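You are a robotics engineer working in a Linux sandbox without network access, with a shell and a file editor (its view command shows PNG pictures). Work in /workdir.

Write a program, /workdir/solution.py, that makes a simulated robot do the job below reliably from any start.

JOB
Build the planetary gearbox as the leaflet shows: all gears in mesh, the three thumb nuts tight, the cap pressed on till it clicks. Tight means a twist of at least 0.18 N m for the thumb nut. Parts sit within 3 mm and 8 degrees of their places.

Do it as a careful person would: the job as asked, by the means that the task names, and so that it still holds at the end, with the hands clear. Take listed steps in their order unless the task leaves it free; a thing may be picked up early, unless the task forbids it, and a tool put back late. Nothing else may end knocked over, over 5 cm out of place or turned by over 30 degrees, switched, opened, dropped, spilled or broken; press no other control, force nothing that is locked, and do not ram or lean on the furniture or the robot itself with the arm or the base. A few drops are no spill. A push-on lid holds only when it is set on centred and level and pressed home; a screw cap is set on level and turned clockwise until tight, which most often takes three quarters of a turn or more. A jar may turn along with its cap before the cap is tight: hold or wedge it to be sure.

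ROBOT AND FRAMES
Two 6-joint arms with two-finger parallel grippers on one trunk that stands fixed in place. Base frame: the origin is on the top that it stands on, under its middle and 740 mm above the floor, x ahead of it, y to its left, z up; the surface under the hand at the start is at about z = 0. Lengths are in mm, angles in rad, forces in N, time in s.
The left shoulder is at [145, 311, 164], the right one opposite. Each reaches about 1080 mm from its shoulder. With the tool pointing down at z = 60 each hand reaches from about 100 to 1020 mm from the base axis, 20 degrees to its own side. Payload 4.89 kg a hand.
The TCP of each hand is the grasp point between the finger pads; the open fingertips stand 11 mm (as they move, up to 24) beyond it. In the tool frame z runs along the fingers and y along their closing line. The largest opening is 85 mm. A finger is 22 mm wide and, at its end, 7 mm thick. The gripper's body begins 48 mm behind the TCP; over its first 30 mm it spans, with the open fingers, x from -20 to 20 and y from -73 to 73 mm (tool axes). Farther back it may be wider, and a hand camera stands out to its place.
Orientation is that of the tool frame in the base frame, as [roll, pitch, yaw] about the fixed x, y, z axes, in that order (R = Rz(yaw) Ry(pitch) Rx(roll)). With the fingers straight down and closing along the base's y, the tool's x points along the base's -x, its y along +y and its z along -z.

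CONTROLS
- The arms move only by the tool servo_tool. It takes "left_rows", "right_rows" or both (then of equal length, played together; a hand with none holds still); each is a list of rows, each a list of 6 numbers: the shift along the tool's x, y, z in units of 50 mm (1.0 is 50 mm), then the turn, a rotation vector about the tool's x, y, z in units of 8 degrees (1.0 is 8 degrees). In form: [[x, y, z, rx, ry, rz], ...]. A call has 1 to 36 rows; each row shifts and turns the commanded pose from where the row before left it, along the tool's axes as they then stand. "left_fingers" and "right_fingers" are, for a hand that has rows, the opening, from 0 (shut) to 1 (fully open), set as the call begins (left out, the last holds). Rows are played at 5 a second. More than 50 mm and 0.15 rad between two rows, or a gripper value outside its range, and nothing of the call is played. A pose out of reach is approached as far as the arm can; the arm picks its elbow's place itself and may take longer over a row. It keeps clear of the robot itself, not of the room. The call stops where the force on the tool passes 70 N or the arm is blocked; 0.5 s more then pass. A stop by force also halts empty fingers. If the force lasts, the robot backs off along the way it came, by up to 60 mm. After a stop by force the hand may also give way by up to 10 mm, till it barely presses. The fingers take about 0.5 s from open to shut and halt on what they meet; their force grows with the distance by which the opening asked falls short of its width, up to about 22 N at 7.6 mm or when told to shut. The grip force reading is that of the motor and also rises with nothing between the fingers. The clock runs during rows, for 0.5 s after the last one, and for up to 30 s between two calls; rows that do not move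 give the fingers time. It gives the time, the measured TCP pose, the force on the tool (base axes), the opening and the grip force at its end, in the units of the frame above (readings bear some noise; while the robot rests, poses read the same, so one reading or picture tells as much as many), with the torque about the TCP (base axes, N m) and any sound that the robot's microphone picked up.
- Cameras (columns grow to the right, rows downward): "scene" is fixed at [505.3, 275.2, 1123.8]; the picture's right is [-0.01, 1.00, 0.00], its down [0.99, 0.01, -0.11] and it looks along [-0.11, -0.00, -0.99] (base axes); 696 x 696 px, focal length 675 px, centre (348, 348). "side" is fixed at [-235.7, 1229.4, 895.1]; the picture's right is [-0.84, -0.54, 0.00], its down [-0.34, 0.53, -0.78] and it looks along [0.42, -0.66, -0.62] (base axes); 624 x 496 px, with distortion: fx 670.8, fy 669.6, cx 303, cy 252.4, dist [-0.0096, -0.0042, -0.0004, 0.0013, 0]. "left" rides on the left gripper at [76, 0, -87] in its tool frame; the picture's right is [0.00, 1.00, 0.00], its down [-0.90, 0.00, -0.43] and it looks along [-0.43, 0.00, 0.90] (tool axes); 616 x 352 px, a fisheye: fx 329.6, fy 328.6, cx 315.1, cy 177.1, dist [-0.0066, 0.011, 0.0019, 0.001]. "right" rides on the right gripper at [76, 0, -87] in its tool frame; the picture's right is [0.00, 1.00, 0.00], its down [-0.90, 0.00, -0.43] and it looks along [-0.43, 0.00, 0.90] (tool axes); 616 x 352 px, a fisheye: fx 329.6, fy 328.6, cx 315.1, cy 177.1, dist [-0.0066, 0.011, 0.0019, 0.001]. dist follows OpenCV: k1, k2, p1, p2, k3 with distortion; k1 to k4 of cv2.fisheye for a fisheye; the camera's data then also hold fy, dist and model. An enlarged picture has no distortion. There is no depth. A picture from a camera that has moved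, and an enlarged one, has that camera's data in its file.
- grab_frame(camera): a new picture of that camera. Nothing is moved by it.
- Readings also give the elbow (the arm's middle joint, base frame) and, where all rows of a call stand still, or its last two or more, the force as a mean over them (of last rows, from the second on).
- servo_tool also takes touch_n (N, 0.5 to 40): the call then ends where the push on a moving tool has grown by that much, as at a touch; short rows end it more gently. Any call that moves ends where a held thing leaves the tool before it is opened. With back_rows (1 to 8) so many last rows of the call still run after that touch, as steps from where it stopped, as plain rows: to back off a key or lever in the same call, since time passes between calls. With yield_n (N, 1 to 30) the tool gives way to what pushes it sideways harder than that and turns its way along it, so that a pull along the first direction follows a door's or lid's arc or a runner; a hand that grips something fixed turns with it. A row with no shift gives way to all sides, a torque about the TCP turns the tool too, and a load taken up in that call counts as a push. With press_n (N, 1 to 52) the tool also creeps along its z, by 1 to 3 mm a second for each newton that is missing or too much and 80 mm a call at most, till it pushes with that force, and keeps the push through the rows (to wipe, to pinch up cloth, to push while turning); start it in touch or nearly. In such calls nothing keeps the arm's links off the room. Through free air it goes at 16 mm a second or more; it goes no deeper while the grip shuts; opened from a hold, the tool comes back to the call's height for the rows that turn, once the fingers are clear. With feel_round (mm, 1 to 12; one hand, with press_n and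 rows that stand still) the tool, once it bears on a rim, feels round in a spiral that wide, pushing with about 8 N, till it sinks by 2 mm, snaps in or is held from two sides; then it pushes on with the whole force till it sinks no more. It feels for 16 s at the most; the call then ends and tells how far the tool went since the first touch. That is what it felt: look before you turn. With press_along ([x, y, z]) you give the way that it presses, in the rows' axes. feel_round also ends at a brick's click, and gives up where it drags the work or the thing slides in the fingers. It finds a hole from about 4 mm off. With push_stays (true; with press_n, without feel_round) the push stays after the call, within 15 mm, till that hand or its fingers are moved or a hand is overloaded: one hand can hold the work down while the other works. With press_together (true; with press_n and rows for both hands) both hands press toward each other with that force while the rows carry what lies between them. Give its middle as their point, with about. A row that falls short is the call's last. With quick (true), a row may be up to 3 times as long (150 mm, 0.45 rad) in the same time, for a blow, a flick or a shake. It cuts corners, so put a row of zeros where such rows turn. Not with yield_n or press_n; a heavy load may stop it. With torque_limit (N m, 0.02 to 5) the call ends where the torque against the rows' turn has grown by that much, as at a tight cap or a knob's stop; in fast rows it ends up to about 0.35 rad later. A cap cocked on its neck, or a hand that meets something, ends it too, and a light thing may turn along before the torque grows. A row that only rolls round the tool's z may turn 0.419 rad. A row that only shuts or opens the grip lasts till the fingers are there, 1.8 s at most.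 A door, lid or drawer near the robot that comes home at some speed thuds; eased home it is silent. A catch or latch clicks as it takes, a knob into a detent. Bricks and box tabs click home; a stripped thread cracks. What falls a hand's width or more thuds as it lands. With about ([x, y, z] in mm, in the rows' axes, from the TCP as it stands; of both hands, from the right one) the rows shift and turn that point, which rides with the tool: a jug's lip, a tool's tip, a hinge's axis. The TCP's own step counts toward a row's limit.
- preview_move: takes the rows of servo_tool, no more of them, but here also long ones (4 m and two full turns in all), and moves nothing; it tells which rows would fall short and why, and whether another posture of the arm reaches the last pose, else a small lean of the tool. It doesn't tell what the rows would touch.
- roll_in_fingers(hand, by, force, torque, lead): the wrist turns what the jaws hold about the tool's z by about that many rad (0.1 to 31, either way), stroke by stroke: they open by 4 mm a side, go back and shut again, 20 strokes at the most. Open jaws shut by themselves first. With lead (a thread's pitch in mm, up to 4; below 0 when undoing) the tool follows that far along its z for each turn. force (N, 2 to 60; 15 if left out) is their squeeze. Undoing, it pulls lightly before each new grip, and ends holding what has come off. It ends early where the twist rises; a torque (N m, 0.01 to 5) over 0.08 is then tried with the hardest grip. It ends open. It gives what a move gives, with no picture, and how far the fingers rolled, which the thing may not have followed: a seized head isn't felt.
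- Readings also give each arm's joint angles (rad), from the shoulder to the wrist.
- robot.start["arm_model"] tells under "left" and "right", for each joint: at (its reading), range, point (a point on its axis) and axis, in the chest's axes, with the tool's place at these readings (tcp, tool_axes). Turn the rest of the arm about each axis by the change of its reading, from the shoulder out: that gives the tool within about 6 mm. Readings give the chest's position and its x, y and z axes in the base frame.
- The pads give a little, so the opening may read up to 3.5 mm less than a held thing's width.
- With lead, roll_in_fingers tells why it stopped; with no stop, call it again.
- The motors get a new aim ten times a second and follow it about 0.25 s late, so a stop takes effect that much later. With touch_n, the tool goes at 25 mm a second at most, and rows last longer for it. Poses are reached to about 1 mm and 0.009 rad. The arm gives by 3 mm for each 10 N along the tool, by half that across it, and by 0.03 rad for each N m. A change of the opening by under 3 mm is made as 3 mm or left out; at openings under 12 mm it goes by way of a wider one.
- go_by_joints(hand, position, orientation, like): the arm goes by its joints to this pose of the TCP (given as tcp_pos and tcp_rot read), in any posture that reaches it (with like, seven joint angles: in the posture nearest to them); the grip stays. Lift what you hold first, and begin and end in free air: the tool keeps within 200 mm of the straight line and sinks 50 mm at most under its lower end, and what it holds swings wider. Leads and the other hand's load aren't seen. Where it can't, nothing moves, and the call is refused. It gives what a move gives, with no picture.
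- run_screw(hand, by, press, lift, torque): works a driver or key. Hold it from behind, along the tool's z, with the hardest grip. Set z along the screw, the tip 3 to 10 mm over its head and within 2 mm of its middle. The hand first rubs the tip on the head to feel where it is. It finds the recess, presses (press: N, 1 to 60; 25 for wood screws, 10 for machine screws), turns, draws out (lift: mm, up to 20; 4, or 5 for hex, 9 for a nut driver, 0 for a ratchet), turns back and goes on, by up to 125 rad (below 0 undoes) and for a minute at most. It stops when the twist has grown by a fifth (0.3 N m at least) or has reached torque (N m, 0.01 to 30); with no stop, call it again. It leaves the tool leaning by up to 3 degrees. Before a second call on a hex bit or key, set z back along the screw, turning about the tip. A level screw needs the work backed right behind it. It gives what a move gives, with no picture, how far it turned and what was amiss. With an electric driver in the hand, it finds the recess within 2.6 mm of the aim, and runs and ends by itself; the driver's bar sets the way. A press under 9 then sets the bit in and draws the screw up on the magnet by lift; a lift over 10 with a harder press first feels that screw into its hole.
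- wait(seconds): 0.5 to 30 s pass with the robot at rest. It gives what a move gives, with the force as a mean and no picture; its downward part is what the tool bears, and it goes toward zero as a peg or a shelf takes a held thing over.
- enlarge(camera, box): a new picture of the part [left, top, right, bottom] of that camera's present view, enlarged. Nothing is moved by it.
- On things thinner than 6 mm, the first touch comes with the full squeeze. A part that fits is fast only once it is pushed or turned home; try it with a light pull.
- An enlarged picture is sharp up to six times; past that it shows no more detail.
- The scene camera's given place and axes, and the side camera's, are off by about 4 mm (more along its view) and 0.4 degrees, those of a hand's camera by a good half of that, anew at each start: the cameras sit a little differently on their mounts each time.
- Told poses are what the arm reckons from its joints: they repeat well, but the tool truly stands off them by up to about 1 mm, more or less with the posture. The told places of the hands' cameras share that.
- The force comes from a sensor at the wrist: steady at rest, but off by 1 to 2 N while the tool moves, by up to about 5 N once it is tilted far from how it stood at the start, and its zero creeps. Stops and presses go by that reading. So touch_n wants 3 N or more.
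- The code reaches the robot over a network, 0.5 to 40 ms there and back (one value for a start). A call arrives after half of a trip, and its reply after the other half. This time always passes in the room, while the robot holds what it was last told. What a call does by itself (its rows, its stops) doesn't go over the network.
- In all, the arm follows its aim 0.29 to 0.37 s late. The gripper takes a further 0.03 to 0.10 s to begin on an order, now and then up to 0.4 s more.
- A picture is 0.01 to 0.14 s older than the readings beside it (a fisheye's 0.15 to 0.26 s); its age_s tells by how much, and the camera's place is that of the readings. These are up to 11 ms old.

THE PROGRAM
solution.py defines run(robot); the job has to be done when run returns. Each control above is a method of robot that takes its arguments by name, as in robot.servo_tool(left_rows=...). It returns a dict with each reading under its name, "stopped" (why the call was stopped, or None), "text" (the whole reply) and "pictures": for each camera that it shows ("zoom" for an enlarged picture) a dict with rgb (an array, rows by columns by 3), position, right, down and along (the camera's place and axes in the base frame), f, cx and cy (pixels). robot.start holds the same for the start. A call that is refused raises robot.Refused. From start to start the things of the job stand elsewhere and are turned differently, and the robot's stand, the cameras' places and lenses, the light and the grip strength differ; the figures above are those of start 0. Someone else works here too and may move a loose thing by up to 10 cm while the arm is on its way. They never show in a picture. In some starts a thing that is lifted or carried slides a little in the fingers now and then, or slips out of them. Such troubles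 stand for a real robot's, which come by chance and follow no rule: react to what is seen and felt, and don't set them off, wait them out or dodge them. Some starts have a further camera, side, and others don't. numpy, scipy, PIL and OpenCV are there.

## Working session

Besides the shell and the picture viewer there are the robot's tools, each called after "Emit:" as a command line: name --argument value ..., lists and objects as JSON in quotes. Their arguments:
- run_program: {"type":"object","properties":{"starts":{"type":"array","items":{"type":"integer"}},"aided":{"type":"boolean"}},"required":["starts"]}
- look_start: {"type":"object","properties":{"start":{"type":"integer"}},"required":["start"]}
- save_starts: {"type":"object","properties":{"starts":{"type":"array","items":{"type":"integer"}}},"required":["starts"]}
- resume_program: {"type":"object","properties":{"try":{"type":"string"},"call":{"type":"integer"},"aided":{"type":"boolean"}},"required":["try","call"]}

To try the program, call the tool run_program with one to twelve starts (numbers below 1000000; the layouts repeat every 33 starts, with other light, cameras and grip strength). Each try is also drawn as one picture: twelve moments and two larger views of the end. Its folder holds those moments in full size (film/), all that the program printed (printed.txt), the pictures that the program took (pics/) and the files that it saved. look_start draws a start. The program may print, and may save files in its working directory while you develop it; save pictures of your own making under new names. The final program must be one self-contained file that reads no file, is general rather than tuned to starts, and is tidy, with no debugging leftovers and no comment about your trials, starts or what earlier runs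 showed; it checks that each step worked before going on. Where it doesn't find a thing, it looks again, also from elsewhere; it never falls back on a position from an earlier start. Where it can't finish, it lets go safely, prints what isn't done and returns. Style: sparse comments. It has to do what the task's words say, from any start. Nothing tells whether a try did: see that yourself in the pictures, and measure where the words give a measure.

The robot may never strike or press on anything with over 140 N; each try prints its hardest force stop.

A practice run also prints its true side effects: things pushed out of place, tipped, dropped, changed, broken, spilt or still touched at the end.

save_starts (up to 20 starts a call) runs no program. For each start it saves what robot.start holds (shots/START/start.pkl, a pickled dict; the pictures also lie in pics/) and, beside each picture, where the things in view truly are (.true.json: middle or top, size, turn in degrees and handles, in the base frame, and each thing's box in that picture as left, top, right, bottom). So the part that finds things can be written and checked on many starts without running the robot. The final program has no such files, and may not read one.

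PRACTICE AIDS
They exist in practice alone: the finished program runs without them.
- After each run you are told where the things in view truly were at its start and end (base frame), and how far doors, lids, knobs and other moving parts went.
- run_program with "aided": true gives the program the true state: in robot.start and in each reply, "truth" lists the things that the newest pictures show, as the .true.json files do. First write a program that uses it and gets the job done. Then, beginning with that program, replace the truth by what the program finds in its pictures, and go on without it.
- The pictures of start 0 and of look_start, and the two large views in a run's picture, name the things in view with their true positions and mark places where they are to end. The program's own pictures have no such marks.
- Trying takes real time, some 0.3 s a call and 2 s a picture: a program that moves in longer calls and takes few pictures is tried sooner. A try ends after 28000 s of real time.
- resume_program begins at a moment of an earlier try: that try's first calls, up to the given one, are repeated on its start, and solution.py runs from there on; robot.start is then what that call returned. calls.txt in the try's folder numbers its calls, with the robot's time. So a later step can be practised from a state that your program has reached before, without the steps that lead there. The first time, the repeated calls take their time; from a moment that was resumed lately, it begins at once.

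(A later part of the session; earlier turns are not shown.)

```bash
cd /workdir && cat src/h_cell.py src/i_gearbox.py
```

```text
# ---------------------------------------------------------------- the work cell

KIT = {'base': 1, 'bearing': 2, 'output carrier': 1, 'middle carrier': 1, 'ring': 2, 'planet': 6, 'sun': 1,
       'lid': 1, 'nut': 3, 'crank': 1, 'cap': 1}
HIGH = 420
DETOURS = polar(np.array([[110], [260]]), np.arange(8) * np.pi / 4).reshape(-1, 3)
LOOKOUTS = [(690, 170, 300), (320, 140, 270), (430, 400, 270), (560, 520, 270)]
MORE_LOOKOUTS = [(400, 720, 250), (160, 790, 270), (130, 110, 220), (640, 330, 300), (480, 0, 180)]


def squeeze(gap, wanted):
    """0 while there is room to spare, 1 at contact."""
    return np.clip(1 - gap / wanted, 0, None) ** 2


def as_balls(P):
    return np.c_[P, np.zeros(len(P))]


class Cell:
    """Both arms, the cameras and what is known of the bench."""

    def __init__(self, robot):
        self.robot = robot
        self.arms = [Arm(robot, 'left'), Arm(robot, 'right')]
        self.cameras = [FixedCamera(robot, name) for name in ('scene', 'side') if name in robot.start['pictures']]
        self.things, self.strangers, self.last_seen, self.leeway = [], [], {}, 0.0
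        self.clutter, self.surveyed = Clutter([arm.foot for arm in self.arms]), False

    def other(self, arm):
        return self.arms[arm is self.arms[0]]

    def named(self, name, fitted=None):
        return [thing for thing in self.things if thing.name == name and fitted in (None, thing.fitted)]

    def missing(self):
        return [name for name, count in KIT.items() if len(self.named(name)) < count]

    def lose(self, thing):
        self.things.remove(thing)
        self.last_seen[thing.name] = thing.middle

    def strain(self, arm, poses, boxes, wanted=15, spared=None, beside=None):
        """How near each pose comes to a limit or an obstacle; the other arm counts where it stands if beside."""
        posture, other = arm.posture(poses), self.other(arm).posture()
        robot = np.vstack([MAST, other.balls[0], other.hand[0]] if beside else [MAST, other.balls[0, :6]])
        total = squeeze(posture.joint_room, 20) + squeeze(posture.own_gap(boxes), 25)
        total += squeeze(posture.gap(boxes, robot) + 5, 30)
        poses, places = posture.poses, posture.poses[:, :3, 3]
        corners = np.array([corner for box in boxes for corner in itertools.product(*box.T)])
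        corners = corners @ poses[:, :3, :3].transpose(0, 2, 1) + places[:, None]
        links = posture.balls[:, 6:]
        total += squeeze(self.clutter.gap(corners).min(1) + 8, 40) + squeeze(corners[..., 2].min(1), 1)
        total += squeeze((self.clutter.gap(links[..., :3]) - links[..., 3]).min(1) + 12, 30)
        total += squeeze(self.clutter.gap(links[:, :5, :3] * [1, 1, 0]).min(1), 25)
        gaps = np.full(len(poses), 1e3)
        for thing in self.things:
            if thing is not spared and thing is not arm.load:
                near = np.linalg.norm(places - thing.middle, axis=1) < thing.size + 140
                gaps[near] = np.minimum(gaps[near], box_gap(poses[near], boxes, as_balls(thing.cloud)))
        tall = [thing.cloud[thing.cloud[:, 2] > 85] for thing in self.things if thing is not arm.load]
        tall = as_balls(np.vstack([np.zeros((0, 3)), *tall])[::2])
        total += squeeze(ball_gap(links[:, :4], tall) + 4, 15) + squeeze(ball_gap(posture.lower[:, :11], tall), 25)
        total += squeeze((links[..., 2] - links[..., 3]).min(1) - 30, 30)
        return total + squeeze(gaps, wanted)

    def route(self, arm, target, beside=False):
        """The cheapest way to the target, as (strain on the way, poses)."""
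        start, boxes = arm.goal, arm.boxes()
        at_ends = self.strain(arm, [start, target], boxes, beside=beside)

        def avoidable(path):
            far = np.linalg.norm(np.array(path)[:, None, :3, 3] - [start[:3, 3], target[:3, 3]], axis=2)
            unavoidable = (at_ends * np.clip(1.4 - far / 250, 0, 1)).max(1)
            return (self.strain(arm, path, boxes, beside=beside) - unavoidable).max().clip(0)

        def length(corners):
            return np.linalg.norm(np.diff(np.array(corners)[:, :3, 3], axis=0), axis=1).sum()
        level, leaning = max(start[2, 3], target[2, 3]), max(start[2, 2], target[2, 2]) > -0.98
        ways = [[start, target]]
        for z, backward in itertools.product({level, level + 50, max(level, 330), max(level, HIGH)}, {False, leaning}):
            a, b = (at_height(shifted(T, backward * (T[2, 3] - z) * T[:3, 2]), z) for T in (start, target))
            direct = arm.sweep(a, b)
            halfway = direct[len(direct) // 2]
            ways.append([start, a, b, target])
            wide = arm.foot + polar(560, (heading(a[:3, 3] - arm.foot) + heading(b[:3, 3] - arm.foot)) / 2, z)
            for shift in [wide - halfway[:3, 3], *DETOURS]:
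                via = shifted(halfway, shift)
                swing = np.diff(arm.posture([halfway, via]).heading)[0]
                ways.append([start, a, turned_about(via, via[:3, 3], UP * swing), b, target])
        best = (np.inf, np.inf, None)
        for corners in sorted(ways, key=length):
            if length(corners) / 1500 >= best[0]:
                break
            path = [T for a, b in itertools.pairwise(corners) if not np.allclose(a, b) for T in arm.sweep(a, b)]
            extra = avoidable(path or [target])
            best = min(best, (extra + length(corners) / 1500, extra, path or [target]), key=lambda way: way[0])
        return best[1:]

    def travel(self, arm, target, then=(), opening=None):
        """Goes to the target, with the other arm clear of the way and of the poses that follow."""
        if opening is not None:
            arm.opening = opening
        extra, path = self.route(arm, target)
        log('travel', arm.name, target[:3, 3], 'yaw', yaw_of(target) / DEG, 'extra', extra, len(path))  # dev
        if extra > 0.4 + self.leeway:
            raise NoWay(f'the {arm.name} arm has no clear way')
        self.make_room(arm, [*path[::2], target, *then])
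        if not arm.play(path, opening, rest=2) or np.linalg.norm(arm.pose[:3, 3] - target[:3, 3]) > 6:
            raise Trouble(f'the {arm.name} arm did not get there: {arm.stopped}')

    def make_room(self, arm, poses):
        other, work, boxes = self.other(arm), arm.posture(poses), arm.boxes()

        def crowding(pose):
            posture = other.posture(pose)
            return squeeze(work.gap(boxes, np.vstack([posture.balls[0, 6:], posture.hand[0]])).min() + 5, 40)
        best = (crowding(other.goal), None)
        if best[0] < 0.1:
            return
        roll = wrap(yaw_of(other.goal) - other.posture().heading[0] - np.pi).clip(-1.6, 1.6)
        parks = []
        for r, bearing in itertools.product((470, 600), other.side * np.radians(np.arange(-30, 120, 12))):
            place = other.foot + polar(r, bearing, 390)
            park = downward(place, other.posture(downward(place)).heading[0] + np.pi + roll)
            cost = crowding(park) + self.strain(other, park, other.boxes())[0]
            parks.append((cost + 0.05 * abs(other.side * bearing - 0.3), park))
        for cost, park in sorted(parks, key=lambda choice: choice[0])[:8]:
            if cost < best[0]:
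                extra, path = self.route(other, park, beside=True)
                best = min(best, (cost + 2 * extra, path), key=lambda choice: choice[0])
        log('park', other.name, best[0], None if best[1] is None else best[1][-1][:3, 3])  # dev
        if best[0] > 0.6 + self.leeway:
            raise NoWay(f'the {other.name} arm cannot make room')
        if best[1] and not other.play(best[1]):
            raise Trouble(f'the {other.name} arm could not make room: {other.stopped}')

    def scan(self, camera):
        """Takes a wide picture and brings the list of things up to date with it."""
        view = camera.look_round()
        keep('wide ' + camera.name, view)  # dev
        self.clutter.carve(view)
        for thing in [t for t in self.things if not t.fitted and t not in [arm.load for arm in self.arms]]:
            if camera in self.arms and view.covers(thing.cloud).all() and view.share('wood', thing.cloud) > 0.9:
                log('gone', thing.name, thing.place)  # dev
                self.lose(thing)
                self.examine(camera, thing.middle, thing.size, [thing.name])
        for point, radius, colour, names in patches(view):
            tried = sum(flat_gap(point, place) < 20 and names == guess for place, guess in self.strangers)
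            if tried < 2 and not any(thing.explains(view, point, colour) for thing in self.things):
                self.examine(camera, point, radius, names)

    def examine(self, camera, point, radius, names):
        size = max(SHAPES[name].radius for name in names)
        view = camera.look(point, max(radius, size) * 1.15 + 14)
        results = [(*recognise(name, view, point, 8 + radius / 2, self.surveyed and name in self.missing()), name)
                   for name in names]
        score, pose, name = max(results, key=lambda result: result[0])
        log('examine', keep('examine', view, point=point, radius=radius, names=names, pose=pose, kind=name), camera.name, point, [(r[2], round(r[0], 2)) for r in results], pose[:3, 3], yaw_of(pose) / DEG)  # dev
        if score < least_score(name):
            self.strangers.append((point, names))
        elif all(flat_gap(twin.place, pose[:3, 3]) > twin.shape.radius + 10 for twin in self.named(name)):
            self.things.append(Thing(name, pose))
            self.clutter.clear(self.things[-1].middle, self.things[-1].size + 18)

    def survey(self):
        for arm in self.arms:
            arm.move(at_height(arm.goal, HIGH))
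        for arm in sorted(self.arms, key=lambda arm: -arm.side * arm.pose[1, 3]):
            arm.play(arm.sweep(arm.goal, self.lookout(arm, *LOOKOUTS[-1])))
        for arm in self.arms:
            for spot in LOOKOUTS:
                arm.play(arm.sweep(arm.goal, self.lookout(arm, *spot)), rest=2)
                self.scan(arm)
        for camera in self.cameras:
            camera.align(self.named('base') + self.named('ring') + self.named('middle carrier') + self.named('sun'))
        self.scan(self.cameras[0])
        self.surveyed = True
        self.look_beyond()
        self.hunt(lambda: not self.missing())

    @staticmethod
    def lookout(arm, x, y, yaw):
        return downward((x, arm.side * y, HIGH), arm.side * yaw * DEG)

    def hunt(self, found):
        """Looks from one place after another until found() holds."""
        for spot, arm in itertools.product(MORE_LOOKOUTS + LOOKOUTS, self.arms):
            self.strangers.clear()
            for camera in self.cameras:
                if not found():
                    self.scan(camera)
            if found():
                return
            if self.visit(arm, self.lookout(arm, *spot)):
                self.scan(arm)

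    def visit(self, arm, target):
        """Goes to the target if that is easy; tells whether it did."""
        if self.strain(arm, target, arm.boxes())[0] < 0.3:
            with contextlib.suppress(NoWay):
                self.travel(arm, target)
                return True
        return False

    def look_beyond(self):
        """Looks from outside at the room that is needed and not yet known to be free."""
        def look_from(arm, pose):
            if self.visit(arm, pose):
                view = arm.look_round()
                keep('wide beyond', view)  # dev
                self.clutter.carve(view)
        for arm in self.arms:
            look_from(arm, self.lookout(arm, *MORE_LOOKOUTS[0]))
        sides = np.arange(12) * 30 * DEG
        for thing in sorted(self.things, key=lambda thing: self.clutter.gap(thing.place[None])[0]):
            gaps = self.clutter.gap(thing.place + polar(70, sides, 200))
            if gaps.min() < 10:
                side = sides[gaps.argmin()]
                look_from(self.arms[int(thing.place[1] < 0)], downward(thing.place + polar(190, side, HIGH), side + np.pi))

    def calibrate(self, arm):
        """Finds how the hand camera sits on its mount by looking at the base from several sides."""
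        base = self.named('base')[0]
        keys = np.vstack([polar(50, np.arange(9) * 40 * DEG, 45), polar(60, POSTS, 108)])
        ahead, sights = arm.posture(downward(base.place)).heading[0], []
        for roll, z, lean in [(-140, 160, (0, 0)), (-90, 170, (20, 0)), (-45, 240, (0, 0)), (0, 170, (0, 18)),
                              (45, 170, (-20, 0)), (90, 170, (0, -12)), (140, 160, (0, 0))]:
            pose = downward((*base.place[:2], z), ahead + np.pi - arm.side * roll * DEG)
            pose = turned_about(pose, base.middle + 30 * UP, pose[:3, :2] @ np.radians(lean))
            pose = min((pose, shifted(pose, 70 * UP)), key=lambda T: self.strain(arm, T, arm.boxes())[0].round(1))
            if self.strain(arm, pose, arm.boxes())[0] > 0.4:
                continue
            self.travel(arm, pose, opening=85)
            view = arm.look(base.middle + 10 * UP, 88)
            _, T = search(base.shape, view, [base.pose @ upright(yaw=k * 2 * DEG) for k in range(-2, 3)], 20)[0]
            T, score = fit(base.shape, view, T, (4, 4, 4, 0.6, 0.6, 2), reaches=(2.5, 1.6, 1, 0.6, 0.4, 0.3))
            log('calib', keep('calib', view, pose=T, kind='base'), score, T[:3, 3], rotvec(T) / DEG)  # dev
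            if score > 0.3:
                sights.append((view, view.project(apply(T, keys))))
        if len(sights) < 3:
            self.things.remove(base)
            raise Trouble('the base is not where it was seen')

        def errors(x):
            for view, _ in sights:
                view.eye, view.axes = arm.camera_at(view.tool, x[:6])
            points = apply(upright(x[6:9], x[9]), keys)
            misses = [(view.project(points) - uv).ravel() / view.scale(base.middle) for view, uv in sights]
            return np.r_[np.concatenate(misses) / 0.3, x[:3] / 3, x[3:6] / 0.3, x[8] / 0.4]
        solved = least_squares(errors, np.r_[arm.mount, base.place, yaw_of(base.pose)], loss='soft_l1')
        arm.mount, arm.calibrated = solved.x[:6], True
        base.pose = max((upright(solved.x[6:9], solved.x[9] + k * 120 * DEG) for k in range(3)), key=lambda T: sum(
            agreement(view, *view.trace(T, BOARD.points, BOARD.tangents), 1.5) for view, _ in sights))
        log('mount', arm.name, solved.x, solved.x[9] / DEG, 'rms', 0.3 * solved.fun[:-7].reshape(len(sights), -1).std(1))  # dev


# ---------------------------------------------------------------- the gearbox as built so far

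HOUSING = ('base', 'bearing', 'ring', 'lid')
SEATED = 2.5


class Gearbox:
    """The fitted parts. Its housing is matched to pictures as one shape."""
    radius, height, marks = 70, 109, []

    def __init__(self, cell):
        self.cell, self.parts, self.lost = cell, cell.named('base')[:1], False

    @property
    def pose(self):
        return self.parts[0].pose

    def move_to(self, pose):
        for part in self.parts:
            part.pose = pose @ part.seat

    def place_of(self, step):
        return apply(self.last(step.host).pose, step.at)

    def misfit(self, part, step):
        """How far the part is from being seated; the carriers turn freely, so sideways counts less."""
        place = self.place_of(step)
        above = (part.cloud - part.shape.cloud)[:, 2].mean() - place[2]
        return max(above, flat_gap(part.place, place) / 3, tilt_of(part.pose) * SEATED / (8 * DEG))

    def add(self, part, step):
        place = part.place if step.name == 'planet' else self.place_of(step)
        part.pose = upright((*place[:2], self.place_of(step)[2]), yaw_of(part.pose))
        part.seat = inverse(self.pose) @ part.pose
        self.parts.append(part)

    def last(self, *names):
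        return [part for part in self.parts if part.name in names][-1]

    def housing(self):
        return [part for part in self.parts if part.name in HOUSING]

    def edges(self, eye):
        points, tangents = [], []
        for part in self.housing():
            P, along = part.shape.edges(apply(inverse(part.seat), eye))
            for other in self.housing():
                if other is not part:
                    seen = ~other.hides(apply(part.pose, P), apply(self.pose, eye))
                    P, along = P[seen], along[seen]
            points.append(apply(part.seat, P))
            tangents.append(along @ part.seat[:3, :3].T)
        return np.vstack(points), np.vstack(tangents)

    def locate(self, arm):
        """Measures where the gearbox stands, and gives the picture."""
        near, wide = (84, [(10, 6)]), (210, [(120, 60), (35, 60), (10, 6)])
        for radius, stages in (near, wide, near):
            view = arm.look(apply(self.pose, 70 * UP), radius).past(self.cell.things, *self.housing())
            T = level = at_height(self.pose, 0)
            for span, most in stages:
                _, T = search(self, view, [T @ upright(yaw=a * DEG) for a in range(-most, most + 1, 3)], span)[0]
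            T, score = max((fit(self, view, T, (2, 2, 0.4, 0, 0, 1.5), pivot=70 * UP) for T in (level, T)),
                           key=lambda result: result[1])
            log('gearbox', keep('gearbox', view, things=[(t.name, t.pose) for t in self.cell.things], pose=T), score, T[:3, 3], yaw_of(T) / DEG, 'moved', T[:3, 3] - self.pose[:3, 3])  # dev
            self.lost = score < 0.42
            if not self.lost:
                self.move_to(T)
                if len(stages) == 1:
                    return view
        raise Trouble('the gearbox is not where it was')

    def follow_turn(self, view, ratios, step):
        """Finds how far parts have turned; ratios gives each one's turn round the main axis and its own."""
        def seat(part, angle):
            return upright(yaw=ratios[part][0] * angle) @ part.seat @ upright(yaw=ratios[part][1] * angle)
        for angles in (step * np.arange(-120, 121), step * np.arange(-8, 8.1, 0.5)):
            edges = {part: view.past(self.cell.things, part).edges(part.shape, part.pose) for part in ratios}
            edges = {part: seen for part, seen in edges.items() if len(seen[0])}
            scores = np.array([sum(len(P) * agreement(view, *view.trace(self.pose @ seat(part, a), P, along), 1)
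                                   for part, (P, along) in edges.items()) for a in angles], float)
            peak = (abs(angles - angles[scores.argmax()]) < 6 * step) * (scores - 0.8 * scores.max()).clip(1e-9)
            angle = np.average(angles, weights=peak) if edges else 0.0
            log('  turn', [p.name for p in ratios][0], angle / DEG, scores.max() / (1e-9 + sum(len(e[0]) for e in edges.values())), sum(len(e[0]) for e in edges.values()))  # dev
            for part in ratios:
                part.seat = seat(part, angle)
            self.move_to(self.pose)

    def measure(self, arm, host):
        """Looks at the gearbox and gives the true pose of the part that takes the next one."""
        view = self.locate(arm)
        if host.name in HOUSING:
            return host.pose
        riders = self.parts[self.parts.index(host):]
        if host.name == 'sun':
            self.follow_turn(view, {part: (1, 0) for part in riders if part.name in ('sun', 'crank')}, 0.25 * DEG)
        else:
            self.follow_turn(view, {host: (1, 0), **{p: (1, -3) for p in riders if p.name == 'planet'}}, 0.5 * DEG)
        T, score = fit(host.shape, view.past(self.cell.things, host), host.pose, (0.4, 0.4, 0.1, 0, 0, 0.3),
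                       reaches=(0.8, 0.5, 0.3))
        log('  host', host.name, score, T[:3, 3] - host.place, wrap(yaw_of(T) - yaw_of(host.pose)) / DEG, 'c', yaw_of(host.seat) / DEG)  # dev
        return T

    def seats(self, step, host_pose=None):
        """The poses in which the part fits, and for each how far it is from the one that the leaflet shows."""
        host = self.last(step.host)
        turned = yaw_of(host.seat)
        yaw, period = {'planet': (15 * DEG - 2 * turned, 30), 'middle carrier': (4 * turned, 30),
                       'sun': (4 * turned, 30), 'crank': (turned, 60), 'output carrier': (0, 120),
                       'ring': (0, 120), 'lid': (0, 120)}.get(step.name, (0, 15))
        yaws, fold = yaw + np.radians(np.arange(0, 360, period)), SHAPES[step.name].fold
        unlike = abs(wrap(yaws, 2 * np.pi / fold)).clip(0, 0.5) if 0 < fold <= 6 else 0 * yaws
        place = apply(host.pose if host_pose is None else host_pose, step.at)
        return np.array([upright(place, yaw_of(self.pose) + a) for a in yaws]), unlike - unlike.min()
```

```bash
cd /workdir && cat src/j_hands.py src/z_dev.py; cat dry.py
```

```text
# ---------------------------------------------------------------- handling the parts

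class Grip(NamedTuple):
    """Fingertips at a height of the part, on a width, for each (x, y, side of the hand camera) in spots."""
    height: float
    width: float
    spots: np.ndarray

    def tools(self, lean=0.0):
        """The tool's poses in the part's frame."""
        slant = frame(R=turn([0, lean, 0])) @ frame((-11 * np.sin(-lean), 0, 0))
        raised = 11 * abs(np.sin(lean)) * (1 - abs(np.sin(lean)))
        return np.array([downward((x, y, self.height + raised), yaw) @ slant @ frame(-UP * tip_length(self.width))
                         for x, y, yaw in self.spots])


def all_round(step=15, first=0.0, x=0.0):
    return np.array([(x, 0, yaw) for yaw in np.radians(np.arange(first, 360, step))])


ON_WALL = np.array([(*polar(48.5, angle)[:2], angle + side * np.pi / 2) for side in (-1, 1)
                    for angle in np.add.outer(POSTS, np.radians([30, 40, 60, 80, 90])).ravel()])

# The first grip is the one for fitting; any may serve to move the part on the bench.
GRIPS = {'bearing': [Grip(2.8, 28, all_round()), Grip(1.2, 28, all_round())],
         'output carrier': [Grip(33, 12, all_round(60, 30))],
         'middle carrier': [Grip(26.3, 12, all_round(60, 30))],
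         'ring': [Grip(8.8, 12.95, ON_WALL)],
         'planet': [Grip(11.3, 16, all_round()), Grip(1.5, 34.4, all_round(30))],
         'sun': [Grip(22, 11.6, all_round(30))],
         'lid': [Grip(6.8, 38, all_round())],
         'nut': [Grip(8, 24.4, all_round(45, 22.5))],
         'crank': [Grip(3, 22, all_round(180)), Grip(12, 14, all_round(x=36))],
         'cap': [Grip(2.5, 18, all_round())]}
FREE_HEIGHT = 75
RAISE = np.outer([0, 0, 1, 0], [0, 0, 0, 1])


class Hands(Cell):
    """Picks parts up and puts them down."""

    def __init__(self, robot):
        super().__init__(robot)
        self.refused = []

    def effort(self, arm, poses, opening, thing):
        """What it takes to come down to each tool pose; about 1 where it gets too tight."""
        unlike, which = np.unique(np.round(poses, 3).reshape(-1, 4, 4) + 0.0, axis=0, return_inverse=True)
        total = np.maximum(*(self.strain(arm, unlike + z * RAISE, hand_boxes(opening), 5, thing) for z in (0, 90)))
        total += (np.hypot(*(unlike[:, :2, 3] - arm.foot[:2]).T) / 1400) ** 2 + (4 * unlike[:, 2, 1]) ** 2
        for pose in [pose for name, pose in self.refused if name == arm.name]:
            total += 2 * squeeze(np.linalg.norm((unlike - pose) * [60, 60, 60, 1], axis=(1, 2)), 120)
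        return total[which].reshape(np.shape(poses)[:-2])

    def approach(self, arm, pose, by, opening=None):
        """Goes to that far above the pose, and makes sure that the arm can come down to it."""
        above = shifted(pose, UP * by)
        try:
            self.travel(arm, above, [pose], opening)
            if not arm.can_follow(straight(above, shifted(pose, -3 * UP), 15, even)):
                raise NoWay(f'the {arm.name} arm cannot work there')
        except Trouble:
            if not arm.lost_load():
                self.refused.append((arm.name, pose))
            raise

    def hover(self, point, height, unlike=()):
        """Brings an open hand over the point to look at it, from none of the sides given; gives its arm."""
        yaws = np.arange(12) * 30 * DEG
        poses = np.array([downward((*point[:2], height), yaw) for yaw in yaws])
        cost = np.array([self.effort(arm, poses, 85, None) + np.linalg.norm(poses - arm.goal, axis=(1, 2)) / 2000
                         + sum(squeeze(abs(wrap(yaws - yaw)), 2.5) for yaw in unlike) for arm in self.arms])
        which, best = np.unravel_index(cost.argmin(), cost.shape)
        self.approach(self.arms[which], poses[best], 0, 85)
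        return self.arms[which]

    def rummage(self, name, point):
        """Looks from three sides for a part near the point that may lie on other things."""
        sides = []
        top = max([thing.cloud[:, 2].max() for thing in self.things if thing.name != 'base'
                   and flat_gap(thing.place, point) < thing.size + 60] + [45])
        while len(sides) < 3 and name in self.missing():
            arm = self.hover(point, 300 + top, sides)
            sides.append(yaw_of(arm.goal))
            self.scan(arm)
            if name not in self.missing():
                break
            view = arm.look(np.r_[point[:2], 0.6 * top], 85 + SHAPES[name].size)
            score, pose = recognise_anyhow(name, view, np.r_[point[:2], 0.6 * top], 90, self.things)
            log('rummage', keep('rummage', view, kind=name, pose=pose, point=np.r_[point[:2], 0.6 * top], things=[(t.name, t.pose) for t in self.things]), name, score, pose[:3, 3], tilt_of(pose) / DEG)  # dev
            if score > least_score(name):
                self.things.append(Thing(name, pose))

    def locate(self, arm, thing, span):
        """Measures the pose of a loose thing; forgets the thing if it is not there."""
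        view = arm.look(thing.middle, thing.size + span).past(self.things, thing)
        shape, spin = thing.shape, 4 * bool(thing.shape.fold)
        T, score = match(shape, view, [thing.pose], span)
        if score < 0.6:
            _, again = recognise(thing.name, view, thing.middle, span + 10, may_lie=True)
            T, score = max((T, score), match(shape, view, [again], 4), key=lambda result: result[1])
        middle = view.on_plane(view.project(apply(T, UP * shape.height / 2)), shape.height / 2)
        flat, flat_score = fit(shape, view, upright(middle * [1, 1, 0], yaw_of(T)), (2, 2, 0.4, 0, 0, spin))
        log('locate', keep('locate', view, kind=thing.name, pose=flat), thing.name, score, flat_score, 'moved', flat[:3, 3] - thing.place, 'free z', T[2, 3], 'tilt', tilt_of(T) / DEG, flat[:3, 3], yaw_of(flat) / DEG)  # dev
        if max(score, flat_score) < least_score(thing.name):
            self.lose(thing)
            raise Trouble(f'the {thing.name} is not where it was seen')
        lies_flat = flat_score > score - 0.04 or (abs(T[2, 3]) < 2.5 and tilt_of(T) < 2 * DEG)
        thing.pose = flat if lies_flat else T

    def grasp(self, arm, thing, grip, tool):
        """Shuts the fingers on the thing, with the tool at this pose in its frame."""
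        top = thing.cloud[:, 2].max()
        tips = apply(thing.pose @ tool, UP * tip_length(grip.width))[2]
        self.approach(arm, thing.pose @ tool, max(FREE_HEIGHT, top + 30) - tips, grip.width + 13)
        self.scan(arm)
        if thing not in self.things:
            raise Trouble(f'the {thing.name} has been moved')
        for span, by in ((22, top + 10 - tips), (9, 0)):
            before = thing.pose @ tool
            self.locate(arm, thing, span)
            turns = [upright(yaw=a) for a in np.linspace(0, 2 * np.pi, thing.shape.fold or 72, endpoint=False)]
            thing.pose = min(thing.pose @ turns, key=lambda T: np.linalg.norm((T @ tool - before)[:3, :3]))
            if np.linalg.norm((thing.pose @ tool - before) * [40, 40, 40, 1]) > 15:
                raise Trouble(f'the {thing.name} has been moved')
            target = shifted(thing.pose @ tool, UP * by)
            over = at_height(target, arm.goal[2, 3] - 2)
            if not arm.play(straight(arm.goal, over, 5, even) + straight(over, target, 4, even), rest=2, touch_n=6):
                raise Trouble(f'the fingers met something at the {thing.name}')
        arm.play([arm.goal], 0, rest=3)
        if not -3.8 < arm.width - grip.width < 1.5:
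            arm.play([arm.goal], max(grip.width, arm.width) + 13, rest=2)
            raise Trouble(f'the fingers missed the {thing.name}')
        hold = inverse(arm.pose) @ thing.pose
        hold[1, 3] = inverse(tool)[1, 3]
        arm.load, arm.hold, arm.gripped = thing, hold, grip.width

    def pick(self, arm, thing, grip, tool):
        self.grasp(arm, thing, grip, tool)
        free, high = shifted(arm.goal, UP * 14), shifted(arm.goal, UP * FREE_HEIGHT)
        if not arm.play(straight(arm.goal, free, 5, even) + straight(free, high, 16), rest=2):
            raise Trouble(f'the {thing.name} could not be lifted: {arm.stopped}')
        self.check_hold(arm)

    def check_hold(self, arm):
        """Measures how the load sits in the fingers."""
        thing = arm.load
        view = arm.look(thing.middle, thing.size + 7)
        shape, prior, axes = thing.shape, view.tool @ arm.hold, view.tool[:3, :3]
        pivot, spin = apply(inverse(arm.hold), UP * 20), bool(shape.fold)
        T, score = fit(shape, view, prior, (0.8, 0.4, 0.3, 0.3, 0.7, 3 * spin), axes, pivot=pivot)
        guesses = [turned_about(shifted(prior, axes[:, 2] * z), apply(prior, pivot), axes[:, 1] * lean * DEG) @ turned
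                   for z in (0, 4) for lean in (-12, -6, 0, 6, 12) for turned in nearby_turns(shape, 0.12)]
        slid, better = fit(shape, view, search(shape, view, guesses, 6, coloured=False)[0][1],
                           (5, 0.5, 5, 1, 8, 6 * spin), axes, prior=prior, pivot=pivot)
        log('hold', keep('hold', view, kind=thing.name, pose=T, prior=prior, width=arm.width), thing.name, score, better, *[np.r_[(apply(X, pivot) - apply(prior, pivot)) @ axes, rotvec(X @ inverse(prior)) @ axes / DEG] for X in (T, slid)])  # dev
        if max(score, better) < 0.3 or arm.width < arm.gripped - 3.8:
            raise BadHold(f'the {thing.name} does not sit in the fingers as it did')
        thing.pose = slid if better > score + 0.05 else T
        arm.hold = inverse(view.tool) @ thing.pose

    def let_go(self, arm, rise):
        thing = arm.load
        thing.pose, arm.load = arm.pose @ arm.hold, None
        arm.play([arm.goal], arm.gripped + 6.5, rest=3)
        clear = shifted(arm.goal, UP * min(rise, 24))
        arm.play(straight(arm.goal, clear, 6, even) + straight(clear, shifted(arm.goal, UP * rise)), rest=2)

    def free_spots(self, thing, arms):
        """Places on the bench with room for the thing, which these arms reach with ease."""
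        spots = np.mgrid[150:600:25, -550:551:25, 0:1].reshape(3, -1).T.astype(float)
        cost = 2 * squeeze(self.clutter.gap(spots + 20 * UP) - thing.size, 160)
        for other in self.things:
            if other is not thing:
                size = BOARD.radius if other.fitted else other.size
                cost += 2 * squeeze(np.hypot(*(spots - other.middle).T[:2]) - size - thing.size, 40)
        for arm in arms:
            poses = [downward(spot + 25 * UP, heading(spot - arm.foot) - arm.side * np.pi / 2) for spot in spots]
            cost += self.strain(arm, poses, hand_boxes(30), 5, thing)
            cost += squeeze(np.linalg.norm(spots - arm.foot, axis=1) - 240, 120)
        cost += np.linalg.norm(spots - thing.place, axis=1) / 4000
        best = np.argsort(cost)[:24:2]
        return spots[best], cost[best]

    def put_down(self, arm, fitter):
        """Sets the load upright on a free spot of the bench, where the fitter can take it."""
        thing, grip = arm.load, GRIPS[arm.load.name][0]
        spots, cost = self.free_spots(thing, {arm, fitter})
        poses = np.array([[upright(spot, yaw) for yaw in np.arange(12) * 30 * DEG] for spot in spots])
        tools = poses @ inverse(arm.hold)
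        cost = cost[:, None] + self.effort(arm, tools, arm.gripped + 7, thing)
        cost += self.effort(fitter, poses[:, :, None] @ grip.tools(), grip.width + 13, thing).min(2)
        target = tools[np.unravel_index(cost.argmin(), cost.shape)]
        log('put down', thing.name, cost.min(), target[:3, 3])  # dev
        self.approach(arm, target, FREE_HEIGHT)
        arm.move(shifted(target, UP * 12), 5, touch_n=6)
        arm.move(shifted(target, -UP * 0.8), 1.5, touch_n=4)
        self.let_go(arm, FREE_HEIGHT)


import sys, time, pickle, os
np.set_printoptions(precision=2, suppress=True, linewidth=220)
_LOG = []
def log(*a):
    if not _LOG: _LOG.extend([sys.stdout if os.environ.get('OFFLINE') else open('log.txt', 'w'), time.time()])
    print('%5.0f' % (time.time() - _LOG[1]), *[round(float(x), 2) if isinstance(x, (float, np.floating)) else x for x in a], file=_LOG[0], flush=True)
def extra(text):
    return ' | '.join(l for l in text.split('\n') if not l.startswith(('left_', 'right_', 'chest', 'head pan', 'left joints', 'right joints', 'clock')))[:420]
_KEEP = [0]
def keep(name, view, **k):
    if os.environ.get('OFFLINE'): return
    _KEEP[0] += 1
    with open('views.pkl', 'ab') as f:
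        pickle.dump(dict(k, n=_KEEP[0], name=name, jpg=cv2.imencode('.png', view.rgb)[1].tobytes(), eye=view.eye, axes=view.axes, f=view.f, middle=view.middle, tool=view.tool, wood=view.wood), f)
    return _KEEP[0]
RESUME = None
class Counted:
    def __init__(self, robot):
        self.robot, self.n, self.Refused, self.start, self.now = robot, 0, robot.Refused, robot.start, robot.start
        if RESUME:
            import base64, zlib
            self.saved = pickle.loads(zlib.decompress(base64.b85decode(RESUME))); self.start = self.saved['start']; self.n = self.saved['n']
    def __getattr__(self, k):
        def call(**a):
            self.n += 1
            return getattr(self.robot, k)(**a)
        return call
def checkpoint(job, done):
    log('=== STEP', done, STEPS[done].name, 'call', job.robot.n)
    if os.environ.get('OFFLINE'): return
    start = dict(job.robot.start); start['pictures'] = {k: dict(p, rgb=0 * p['rgb'] + 100) for k, p in start['pictures'].items()}
    d = dict(done=done, n=job.robot.n, start=start, things=[(t.name, t.pose, t.seat) for t in job.things], parts=[job.things.index(p) for p in job.gearbox.parts], filled=job.clutter.filled, refused=job.refused,
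             arms=[{k: v for k, v in vars(a).items() if k not in ('robot', 'lens', 'load')} for a in job.arms], wood=[c.wood for c in job.cameras])
    import zlib
    with open('states.pkl', 'ab') as f: pickle.dump((done, d['n'], zlib.compress(pickle.dumps(d))), f)
def restore(job):
    if not RESUME: return 0
    d = job.robot.saved
    for name, pose, seat in d['things']:
        job.things.append(Thing(name, pose)); job.things[-1].seat = seat
    job.gearbox = Gearbox(job); job.gearbox.parts = [job.things[i] for i in d['parts']]
    job.clutter.filled, job.refused, job.surveyed = d['filled'], d['refused'], True
    for a, v in zip(job.arms, d['arms']): vars(a).update(v); a.read(job.robot.now)
    for c, w in zip(job.cameras, d['wood']): c.wood = w
    return d['done']
_SAB = {}
def sabotage(job, arm, step):
    if not SABOTAGE: return
    k = [i for i, s in enumerate(STEPS) if s is step][0]
    if not _SAB:
        _SAB['rng'] = np.random.default_rng(int(abs(job.robot.start['left_tcp_pos'][0]) * 10) + SABOTAGE)
        _SAB['first'] = _SAB['rng'].choice([0, 1, 2, 3, 5, 6, 8, 10, 11, 13, 15, 17])
    rng = _SAB['rng']
    if k in _SAB or k < _SAB['first'] or (k > _SAB['first'] and rng.random() < 0.4): _SAB[k] = 0; return
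    _SAB[k] = 1
    p = job.gearbox.pose[:3, 3] + polar(85 * np.sqrt(rng.random()), rng.random() * 6.28) - arm.load.middle
    p = p * [1, 1, 0] * (rng.random() > 0.2)
    log('SABOTAGE', p)
    arm.move(shifted(arm.goal, p), 15, rest=1)
    arm.play([arm.goal], arm.gripped + 8, rest=3)
    arm.move(shifted(arm.goal, 25 * UP))
    arm.play([arm.goal], 0, rest=3)
    raise Trouble('dropped on purpose')
SABOTAGE = 0
# offline planning dry run: python3 dry.py layouts...
from off import *
import off
runs={}; BEYOND=os.environ.get("BEYOND")
for r in sorted(glob.glob('runs/0[12][0-9]_*')):
    if r>'runs/016' and os.path.exists(r+'/states.pkl') and pickle.load(open(r+'/states.pkl','rb'))[0]==0: runs[int(r.split('start')[1])%33]=r[5:]
def dry(s,edit=None,steps=range(19),show_all=False):
    run=runs[s]; j=job_at(run,0); out=[]
    def log(*a):
        if show_all or a[0] in('TROUBLE','bring out') or (a[0]=='travel' and 0.25<a[6]<=0.5) or (a[0]=='park' and a[2]>0.3) or (a[0]=='fetch' and a[7]>0.6): out.append(f'{k}:'+' '.join(str(round(float(x),2) if isinstance(x,(float,np.floating)) else np.round(x) if isinstance(x,np.ndarray) else x) for x in a[:8]))
    off.log=log
    if run<'019':
        c=j.clutter=Clutter([a.foot for a in j.arms])
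        for d in records(run):
            if d['name']=='calib': break
            if d['name'].startswith('wide'): c.carve(mkview(d))
        for t in j.things: c.clear(t.middle,t.size+18)
        if BEYOND:
            j.visit=lambda arm,T:print('   beyond',arm.name,T[:2,3].round(),round(yaw_of(T)/DEG),round(j.strain(arm,T,arm.boxes())[0],2),round(j.route(arm,T)[0],2)); j.look_beyond()
        g=ndimage.binary_dilation(ndimage.binary_opening(c.filled[...,0],np.ones((2,2))),iterations=4); c.filled&=g[...,None]; c.field=None
    for a in j.arms:
        def play(path,opening=None,rest=0,a=a,**k):
            a.goal=a.pose=path[-1]
            if opening is not None: a.opening=a.width=opening
            if a.load: a.load.pose=a.pose@a.hold
            return True
        a.play=play; a.can_follow=lambda p:True
    def grasp(arm,thing,grip,tool):
        top = thing.cloud[:, 2].max(); tips = apply(thing.pose @ tool, UP * tip_length(grip.width))[2]
        j.approach(arm, thing.pose @ tool, max(FREE_HEIGHT, top + 30) - tips, grip.width + 13)
        arm.play([thing.pose@tool],0); arm.load,arm.hold,arm.gripped,arm.width=thing,inverse(tool),grip.width,grip.width
    j.grasp=grasp; j.check_hold=j.scan=lambda a:None
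    j.gearbox.measure=lambda arm,host:host.pose
    j.lower=lambda arm,target,entry:arm.play([target])
    def inspect(arm,thing,step): thing.fast=True; thing.pose=at_height(thing.pose,j.gearbox.place_of(step)[2]); return 0
    j.inspect=inspect
    def tighten(arm):
        r=np.degrees(j.stroke_range(arm))
        if r[1]-r[0]<130: out.append(f'{k}:range {r}')
    j.tighten=tighten
    if edit: edit(j)
    t=time.time()
    try:
        for k in steps: j.attempt(j.fit_part,STEPS[k])
        j.attempt(j.retire)
    except Exception as e: out.append(f'FAILED {k} {e!r}')
    o=[]
    for l,g in itertools.groupby(out): n=len(list(g)); o.append(l+(f' x{n}' if n>1 else ''))
    print(s,f'{time.time()-t:.0f}s',('\n  ' if show_all else ' | ').join(o[:14]+o[14:][-2:] if not show_all else o),flush=True)
    return j
if __name__=='__main__':
    for s in map(int,sys.argv[1:]): dry(s)
```

```bash
cd /workdir && cat src/k_job.py; cat build.py
```

```text
# ---------------------------------------------------------------- the job

class Step(NamedTuple):
    """A part goes to a place in its host's frame, and first meets something that far above it."""
    name: str
    host: str
    at: np.ndarray
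    entry: float


STEPS = [Step('bearing', 'base', 38.4 * UP, 5),
         Step('output carrier', 'base', 21.5 * UP, 25),
         Step('ring', 'base', 45.8 * UP, 62.6),
         *[Step('planet', 'output carrier', pin, 17.4) for pin in polar(29.8, PINS, 30.5)],
         Step('middle carrier', 'output carrier', 30.5 * UP, 15.1),
         Step('ring', 'base', 70 * UP, 38.4),
         *[Step('planet', 'middle carrier', pin, 17.4) for pin in polar(29.8, PINS, 23.8)],
         Step('sun', 'middle carrier', 23.8 * UP, 15.1),
         Step('lid', 'base', 94.2 * UP, 38),
         Step('bearing', 'lid', 10 * UP, 28),
         *[Step('nut', 'base', post, 9.6) for post in polar(60, POSTS, 99)],
         Step('crank', 'sun', 36.2 * UP, 20),
         Step('cap', 'sun', 48.2 * UP, 8)]
LET_GO_ABOVE = {'bearing': 2.9, 'planet': 2, 'nut': 7.5, 'cap': 2.5}
PRESS = {'bearing': [12], 'cap': [30, 45]}
TOO_TIGHT = 1.0
LOBE, PITCH, LONGEST_RUN = np.pi / 4, 1 / (2 * np.pi), 15 * np.pi


class Job(Hands):
    def __init__(self, robot):
        super().__init__(robot)
        self.gearbox = None

    def prepare(self):
        self.hunt(lambda: self.named('base'))
        if not self.named('base'):
            raise Trouble('the base was not found')
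        for arm in self.arms:
            if not arm.calibrated:
                self.calibrate(arm)
        self.gearbox = Gearbox(self)

    def find(self, name):
        """Makes sure that all parts of this name are known, and gives the loose ones that are to be taken first."""
        for camera in self.cameras:
            if name in self.missing():
                self.scan(camera)
        if name in self.last_seen:
            centre, last = self.gearbox.pose[:3, 3], self.last_seen[name]
            for point in [centre] * (flat_gap(last, centre) < 150) + [last] * (flat_gap(last, centre) > 40):
                self.rummage(name, point)
        self.hunt(lambda: name not in self.missing())
        if name in self.missing():
            raise Hopeless(f'a {name} was not found')
        loose = self.named(name, False)
        return [thing for thing in loose if flat_gap(thing.middle, self.gearbox.pose[:3, 3]) < 90] or loose

    def fetch(self, step, moves_left=2):
        """Takes a part for the step so that it can be fitted, and gives the arm that holds it."""
        loose = self.find(step.name)
        grip, (seats, unlike) = GRIPS[step.name][0], self.gearbox.seats(step)
        tools, choices = grip.tools(), []
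        fitting = {arm: (self.effort(arm, seats[:, None] @ tools + 4 * RAISE, grip.width + 6.5, None)
                         + unlike[:, None]).min(0) for arm in self.arms}
        unavoidable = min(cost.min() for cost in fitting.values())
        for arm, thing in itertools.product(self.arms, loose):
            cost = self.effort(arm, thing.pose @ tools, grip.width + 13, thing) + fitting[arm] - unavoidable
            choices.append((cost.min(), arm, thing, tools[cost.argmin()]))
        cost, arm, thing, tool = min(choices, key=lambda choice: choice[0])
        log('fetch', step.name, arm.name, thing.place, 'cost', cost, 'unavoidable', unavoidable, [round(c[0], 2) for c in choices])  # dev
        if cost > TOO_TIGHT and moves_left:
            self.bring_out(thing, min(self.arms, key=lambda arm: fitting[arm].min()))
            return self.fetch(step, moves_left - 1)
        self.pick(arm, thing, grip, tool)
        return arm

    def easiest_grip(self, thing, grip, tools):
        """Which arm takes the thing most easily, and with which of the tool poses, as (effort, arm, pose)."""
        cost = np.array([self.effort(arm, thing.pose @ tools, grip.width + 13, thing) for arm in self.arms])
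        which, best = np.unravel_index(cost.argmin(), cost.shape)
        return cost.min(), self.arms[which], tools[best]

    def bring_out(self, thing, fitter):
        """Takes a part from where or how it cannot be taken for fitting, and stands it on a free spot."""
        choices = []
        for grip, lean in itertools.product(GRIPS[thing.name], np.radians(np.arange(-48, 49, 16))):
            cost, arm, tool = self.easiest_grip(thing, grip, grip.tools(lean))
            choices.append((cost + 0.6 * lean ** 2, arm, grip, tool))
        cost, arm, grip, tool = min(choices, key=lambda choice: choice[0])
        log('bring out', thing.name, arm.name, cost, lean_of(tool) / DEG)  # dev
        if cost > 3 * TOO_TIGHT:
            self.lose(thing)
            raise Trouble(f'a {thing.name} cannot be taken where it lies')
        self.pick(arm, thing, grip, tool)
        self.put_down(arm, fitter)

    def aim(self, arm, step):
        """Brings the load over its seat, and gives the tool's pose with the load seated."""
        seats, unlike = self.gearbox.seats(step)
        tools = seats @ inverse(arm.hold)
        best = (self.effort(arm, tools + 4 * RAISE, arm.gripped + 6.5, arm.load) + unlike).argmin()
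        top = max(part.cloud[:, 2].max() for part in self.gearbox.parts)
        self.approach(arm, tools[best], max(step.entry + 40, top + 16 - seats[best][2, 3]))
        if step.name == 'crank':
            arm.move(shifted(arm.goal, 26 * arm.goal[:3, 1]), 9, rest=2)
        sabotage(self, arm, step)  # dev
        self.check_hold(arm)
        seats, _ = self.gearbox.seats(step, self.gearbox.measure(arm, self.gearbox.last(step.host)))
        target = min(seats @ inverse(arm.hold), key=lambda T: np.linalg.norm((T - tools[best])[:3, :3]))
        if flat_gap(target[:3, 3], tools[best][:3, 3]) > 15:
            raise Trouble(f'the place of the {step.name} has moved')
        return target

    def lower(self, arm, target, entry, force=9):
        """Feels the load down to the target, and rocks it where it catches; tells whether it got there."""
        axis = apply(target @ arm.hold, 0 * UP)
        twist = min(6 * DEG, 1.4 / arm.load.shape.radius) * bool(arm.load.shape.fold)
        arm.play(straight(arm.goal, at_height(target, arm.goal[2, 3] - 3), 5, even)
                 + straight(at_height(target, arm.goal[2, 3] - 3), shifted(target, UP * (entry + 5)), 12, even))
        for reach in (0, 0.8, 1.2, 1.8):
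            if arm.width < arm.gripped - 5:
                break
            if reach:
                here = at_height(target, arm.goal[2, 3])
                arm.press([shifted(turned_about(here, axis, UP * twist * np.sin(1.5 * a)), polar(reach, a))
                           for a in np.arange(1, 17) * np.pi / 4] + [here], 4)
            arm.move(shifted(target, -0.8 * UP), 2, touch_n=force)
            log('  lower', reach, 'left', arm.pose[:3, 3] - target[:3, 3])  # dev
            if arm.pose[2, 3] - target[2, 3] < 1:
                return True
        return False

    def inspect(self, arm, thing, step):
        """Looks at a part that has been let go of, and gives how far it stands above its seat."""
        view = self.gearbox.locate(arm)
        if thing.size < 50:
            view = arm.look(thing.middle, thing.size + 14)
        place = self.gearbox.place_of(step)
        guesses = [at_height(thing.pose, place[2] + z) for z in np.arange(0, step.entry + 4, 5)]
        T, score = match(thing.shape, view.past(self.things, thing), guesses, 6)
        level, level_score = fit(thing.shape, view, upright(place, yaw_of(T)), (2, 2, 0, 0, 0, bool(thing.shape.fold)))
        log('inspect', keep('inspect', view, kind=thing.name, pose=T), thing.name, score, T[:3, 3] - place, tilt_of(T) / DEG, 'level', level_score, level[:3, 3] - place)  # dev
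        if score < 0.38:
            self.lose(thing)
            raise Trouble(f'the {thing.name} is not where it was put')
        thing.pose = level if level_score > score - 0.04 and flat_gap(level[:3, 3], place) < 1 else T
        return self.gearbox.misfit(thing, step)

    def push(self, arm, point, opening, force):
        """Pushes down at the point with the fingertips."""
        target = downward(point + UP * tip_length(opening), yaw_of(arm.goal))
        arm.move(shifted(target, UP * 25), opening=opening, rest=3)
        arm.move(shifted(target, UP * 8), 5, touch_n=6)
        arm.move(shifted(target, -UP * 4), 1.5, touch_n=5)
        arm.press([arm.goal] * 6, force)
        log('  pushed', arm.pose[:3, 3] - target[:3, 3], arm.sounds)  # dev
        arm.move(shifted(target, UP * 45), rest=2)

    def stroke_range(self, arm):
        """How far the wrist can turn back and on, in whole lobes of the nut."""
        ends = []
        for way in (-1, 1):
            angles = way * LOBE * np.arange(25) / 3
            strain = self.strain(arm, [arm.goal @ upright(yaw=a) for a in angles], hand_boxes(34), 5)
            fine = np.logical_and.accumulate(strain < max(strain[0], 0.3) + 0.3)
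            ends.append(angles[fine][::3][-1])
        return ends

    def run_down(self, arm):
        """Turns the nut stroke by stroke until the twist rises."""
        start, (back, on) = arm.goal, self.stroke_range(arm)
        log('range', back / DEG, on / DEG)  # dev
        angle, turned = 0.0, 0.0

        def turning(a, b, deeper=0.0):
            return [start @ upright(UP * (PITCH * turned + deeper + PITCH * t * max(b - a, 0)), a + t * (b - a))
                    for t in np.r_[0, even(int(abs(b - a) / 0.4) + 1)]]
        while turned < LONGEST_RUN and on > back:
            if on > angle and not arm.play(turning(angle, on, 1), torque_limit=0.11):
                break
            log('  stroke', turned + on - angle, arm.torque)  # dev
            turned, angle = turned + on - angle, back
            arm.play(turning(on, on), arm.gripped + 8.5, rest=1)
            arm.play(turning(on, back))
            arm.play([arm.goal], 0, rest=1)
        log('  stroke end', turned + wrap(yaw_of(start) - yaw_of(arm.pose) - angle - 3) + 3, arm.torque, arm.force, arm.width, arm.stopped)  # dev
        angle = yaw_of(start) - yaw_of(arm.goal)
        arm.play(turning(angle, angle), arm.gripped + 8.5, rest=1)

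    def tighten(self, arm):
        """The firm turns are kept short, since the base may turn along."""
        self.run_down(arm)
        for by, torque in ((0.7, 0.21), (0.25, 0.28)):
            arm.roll(by=by, force=60, torque=torque)
            log('  roll', torque, arm.pose[:3, 3], yaw_of(arm.pose) / DEG, extra(arm.text))  # dev
            arm.load.fast |= 'torque asked' in (arm.stopped or '')
        arm.roll(by=0.3, force=60, torque=0.21); log('  roll check', arm.pose[:3, 3], yaw_of(arm.pose) / DEG, extra(arm.text))  # dev

    def insert(self, step):
        """Sets a part on its seat; gives the arm that hovers over it, and the part."""
        arm = next((arm for arm in self.arms if arm.load), None) or self.fetch(step)
        thing, target = arm.load, self.aim(arm, step)
        arm.sounds, short = '', LET_GO_ABOVE.get(step.name, 0)
        if not self.lower(arm, shifted(target, UP * short), step.entry - short):
            raise Trouble(f'the {step.name} did not go in')
        if step.name == 'nut':
            arm.move(target, 1, touch_n=4)
            log('  nut on', arm.pose[:3, 3] - target[:3, 3])  # dev
            self.tighten(arm)
        self.let_go(arm, 50)
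        return arm, thing

    def resume(self, step):
        """Goes on with a part that already stands at its seat, if there is one."""
        for thing in [] if any(arm.load for arm in self.arms) else self.find(step.name):
            misfit = self.gearbox.misfit(thing, step)
            if step.name == 'nut' and misfit < 7.5 and not (thing.fast and misfit < SEATED):
                grip = GRIPS['nut'][0]
                arm, tool = self.easiest_grip(thing, grip, grip.tools())[1:]
                self.grasp(arm, thing, grip, tool)
                self.tighten(arm)
                self.let_go(arm, 50)
                return arm, thing
            if misfit < SEATED + 2 * (step.name in PRESS):
                return self.hover(thing.place, thing.middle[2] + 100), thing
        return None

    def fit_part(self, step):
        if self.gearbox.lost:
            self.recover(unload=True)
            self.gearbox.locate(self.hover(self.gearbox.pose[:3, 3], HIGH))
        arm, thing = self.resume(step) or self.insert(step)
        misfit = self.inspect(arm, thing, step)
        for force in PRESS.get(step.name, []):
            if not thing.fast and misfit < 6:
                top = self.gearbox.place_of(step) + UP * thing.shape.height
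                self.push(arm, top, 15 * (step.host == 'lid'), force)
                thing.fast = 'snap' in arm.sounds
                misfit = self.inspect(arm, thing, step)
        if misfit > SEATED or (step.name in ('nut', 'cap') and not thing.fast):
            raise Trouble(f'the {step.name} is not seated')
        self.gearbox.add(thing, step)

    def recover(self, unload):
        """Lifts the hands clear, and notes a lost load or puts a doubtful one down."""
        for arm in self.arms:
            if arm.goal[2, 3] < 190:
                arm.move(at_height(arm.goal, min(arm.goal[2, 3] + 90, 200)), 9, rest=2)
            if arm.lost_load():
                self.lose(arm.load)
                arm.load = None
                self.scan(self.hover(arm.pose[:3, 3], 330))
            if arm.load and unload:
                self.put_down(arm, arm)

    def attempt(self, task, *arguments):
        """Does the task, and begins it again after each trouble for as long as that makes sense."""
        mishaps, trouble, self.leeway = 0, None, 0.0
        while mishaps < 12:
            try:
                if trouble and (not isinstance(trouble, NoWay) or mishaps % 1 == 0):
                    self.recover(isinstance(trouble, (BadHold, NoWay)) or int(mishaps) % 3 == 2)
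                return task(*arguments)
            except (Trouble, self.robot.Refused) as error:
                log('TROUBLE', error)  # dev
                trouble = error
                mishaps += 0.25 if isinstance(trouble, NoWay) else 1
                self.leeway = min(self.leeway + 0.04 * isinstance(trouble, NoWay), 0.6)
        raise Hopeless(trouble)

    def retire(self):
        self.recover(unload=True)
        for arm in self.arms:
            if arm.goal[2, 3] < 250:
                self.travel(arm, at_height(arm.goal, 260))


def run(robot):
    if robot.start['clock'] > 5 and 'probe' in globals(): return probe(robot)  # dev
    robot = Counted(robot)  # dev
    job, done = Job(robot), 0
    try:
        done = restore(job)  # dev
        if not done:  # dev
            job.attempt(job.survey)
            job.attempt(job.prepare)
        for step in STEPS[done:]:
            checkpoint(job, done)  # dev
            job.attempt(job.fit_part, step)
            done += 1
    except Hopeless as reason:
        print(f'Stopped because {reason}. Not fitted:', ', '.join(step.name for step in STEPS[done:]))
    try:
        job.attempt(job.retire)
    except Hopeless as reason:
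        print(f'The hands are not clear because {reason}.')
import glob,sys,re
final='final' in sys.argv
s=''.join(open(f).read() for f in sorted(glob.glob('/workdir/src/*.py')) if not (final and 'z_dev' in f))
if final: s=''.join(l for l in s.splitlines(True) if not l.rstrip().endswith('# dev'))
for a in sys.argv[1:]:
    if a.endswith('.py'): s+='\n\n'+open(a).read()
for a in sys.argv[1:]:
    if '@' in a:
        import pickle,base64
        r,k=a.split('@'); f=open(f'/workdir/runs/{r}/states.pkl','rb')
        while True:
            done,n,blob=pickle.load(f)
            if done==int(k): break
        s+='\nRESUME = %r\n'%base64.b85encode(blob); print('resume at call',n)
if 'sab' in ' '.join(sys.argv): s=s.replace('SABOTAGE = 0','SABOTAGE = '+[a for a in sys.argv if a.startswith('sab')][0][3:])
compile(s,'solution.py','exec')
open('/workdir/solution.py','w').write(s); print(len(s.splitlines()),'lines')
```

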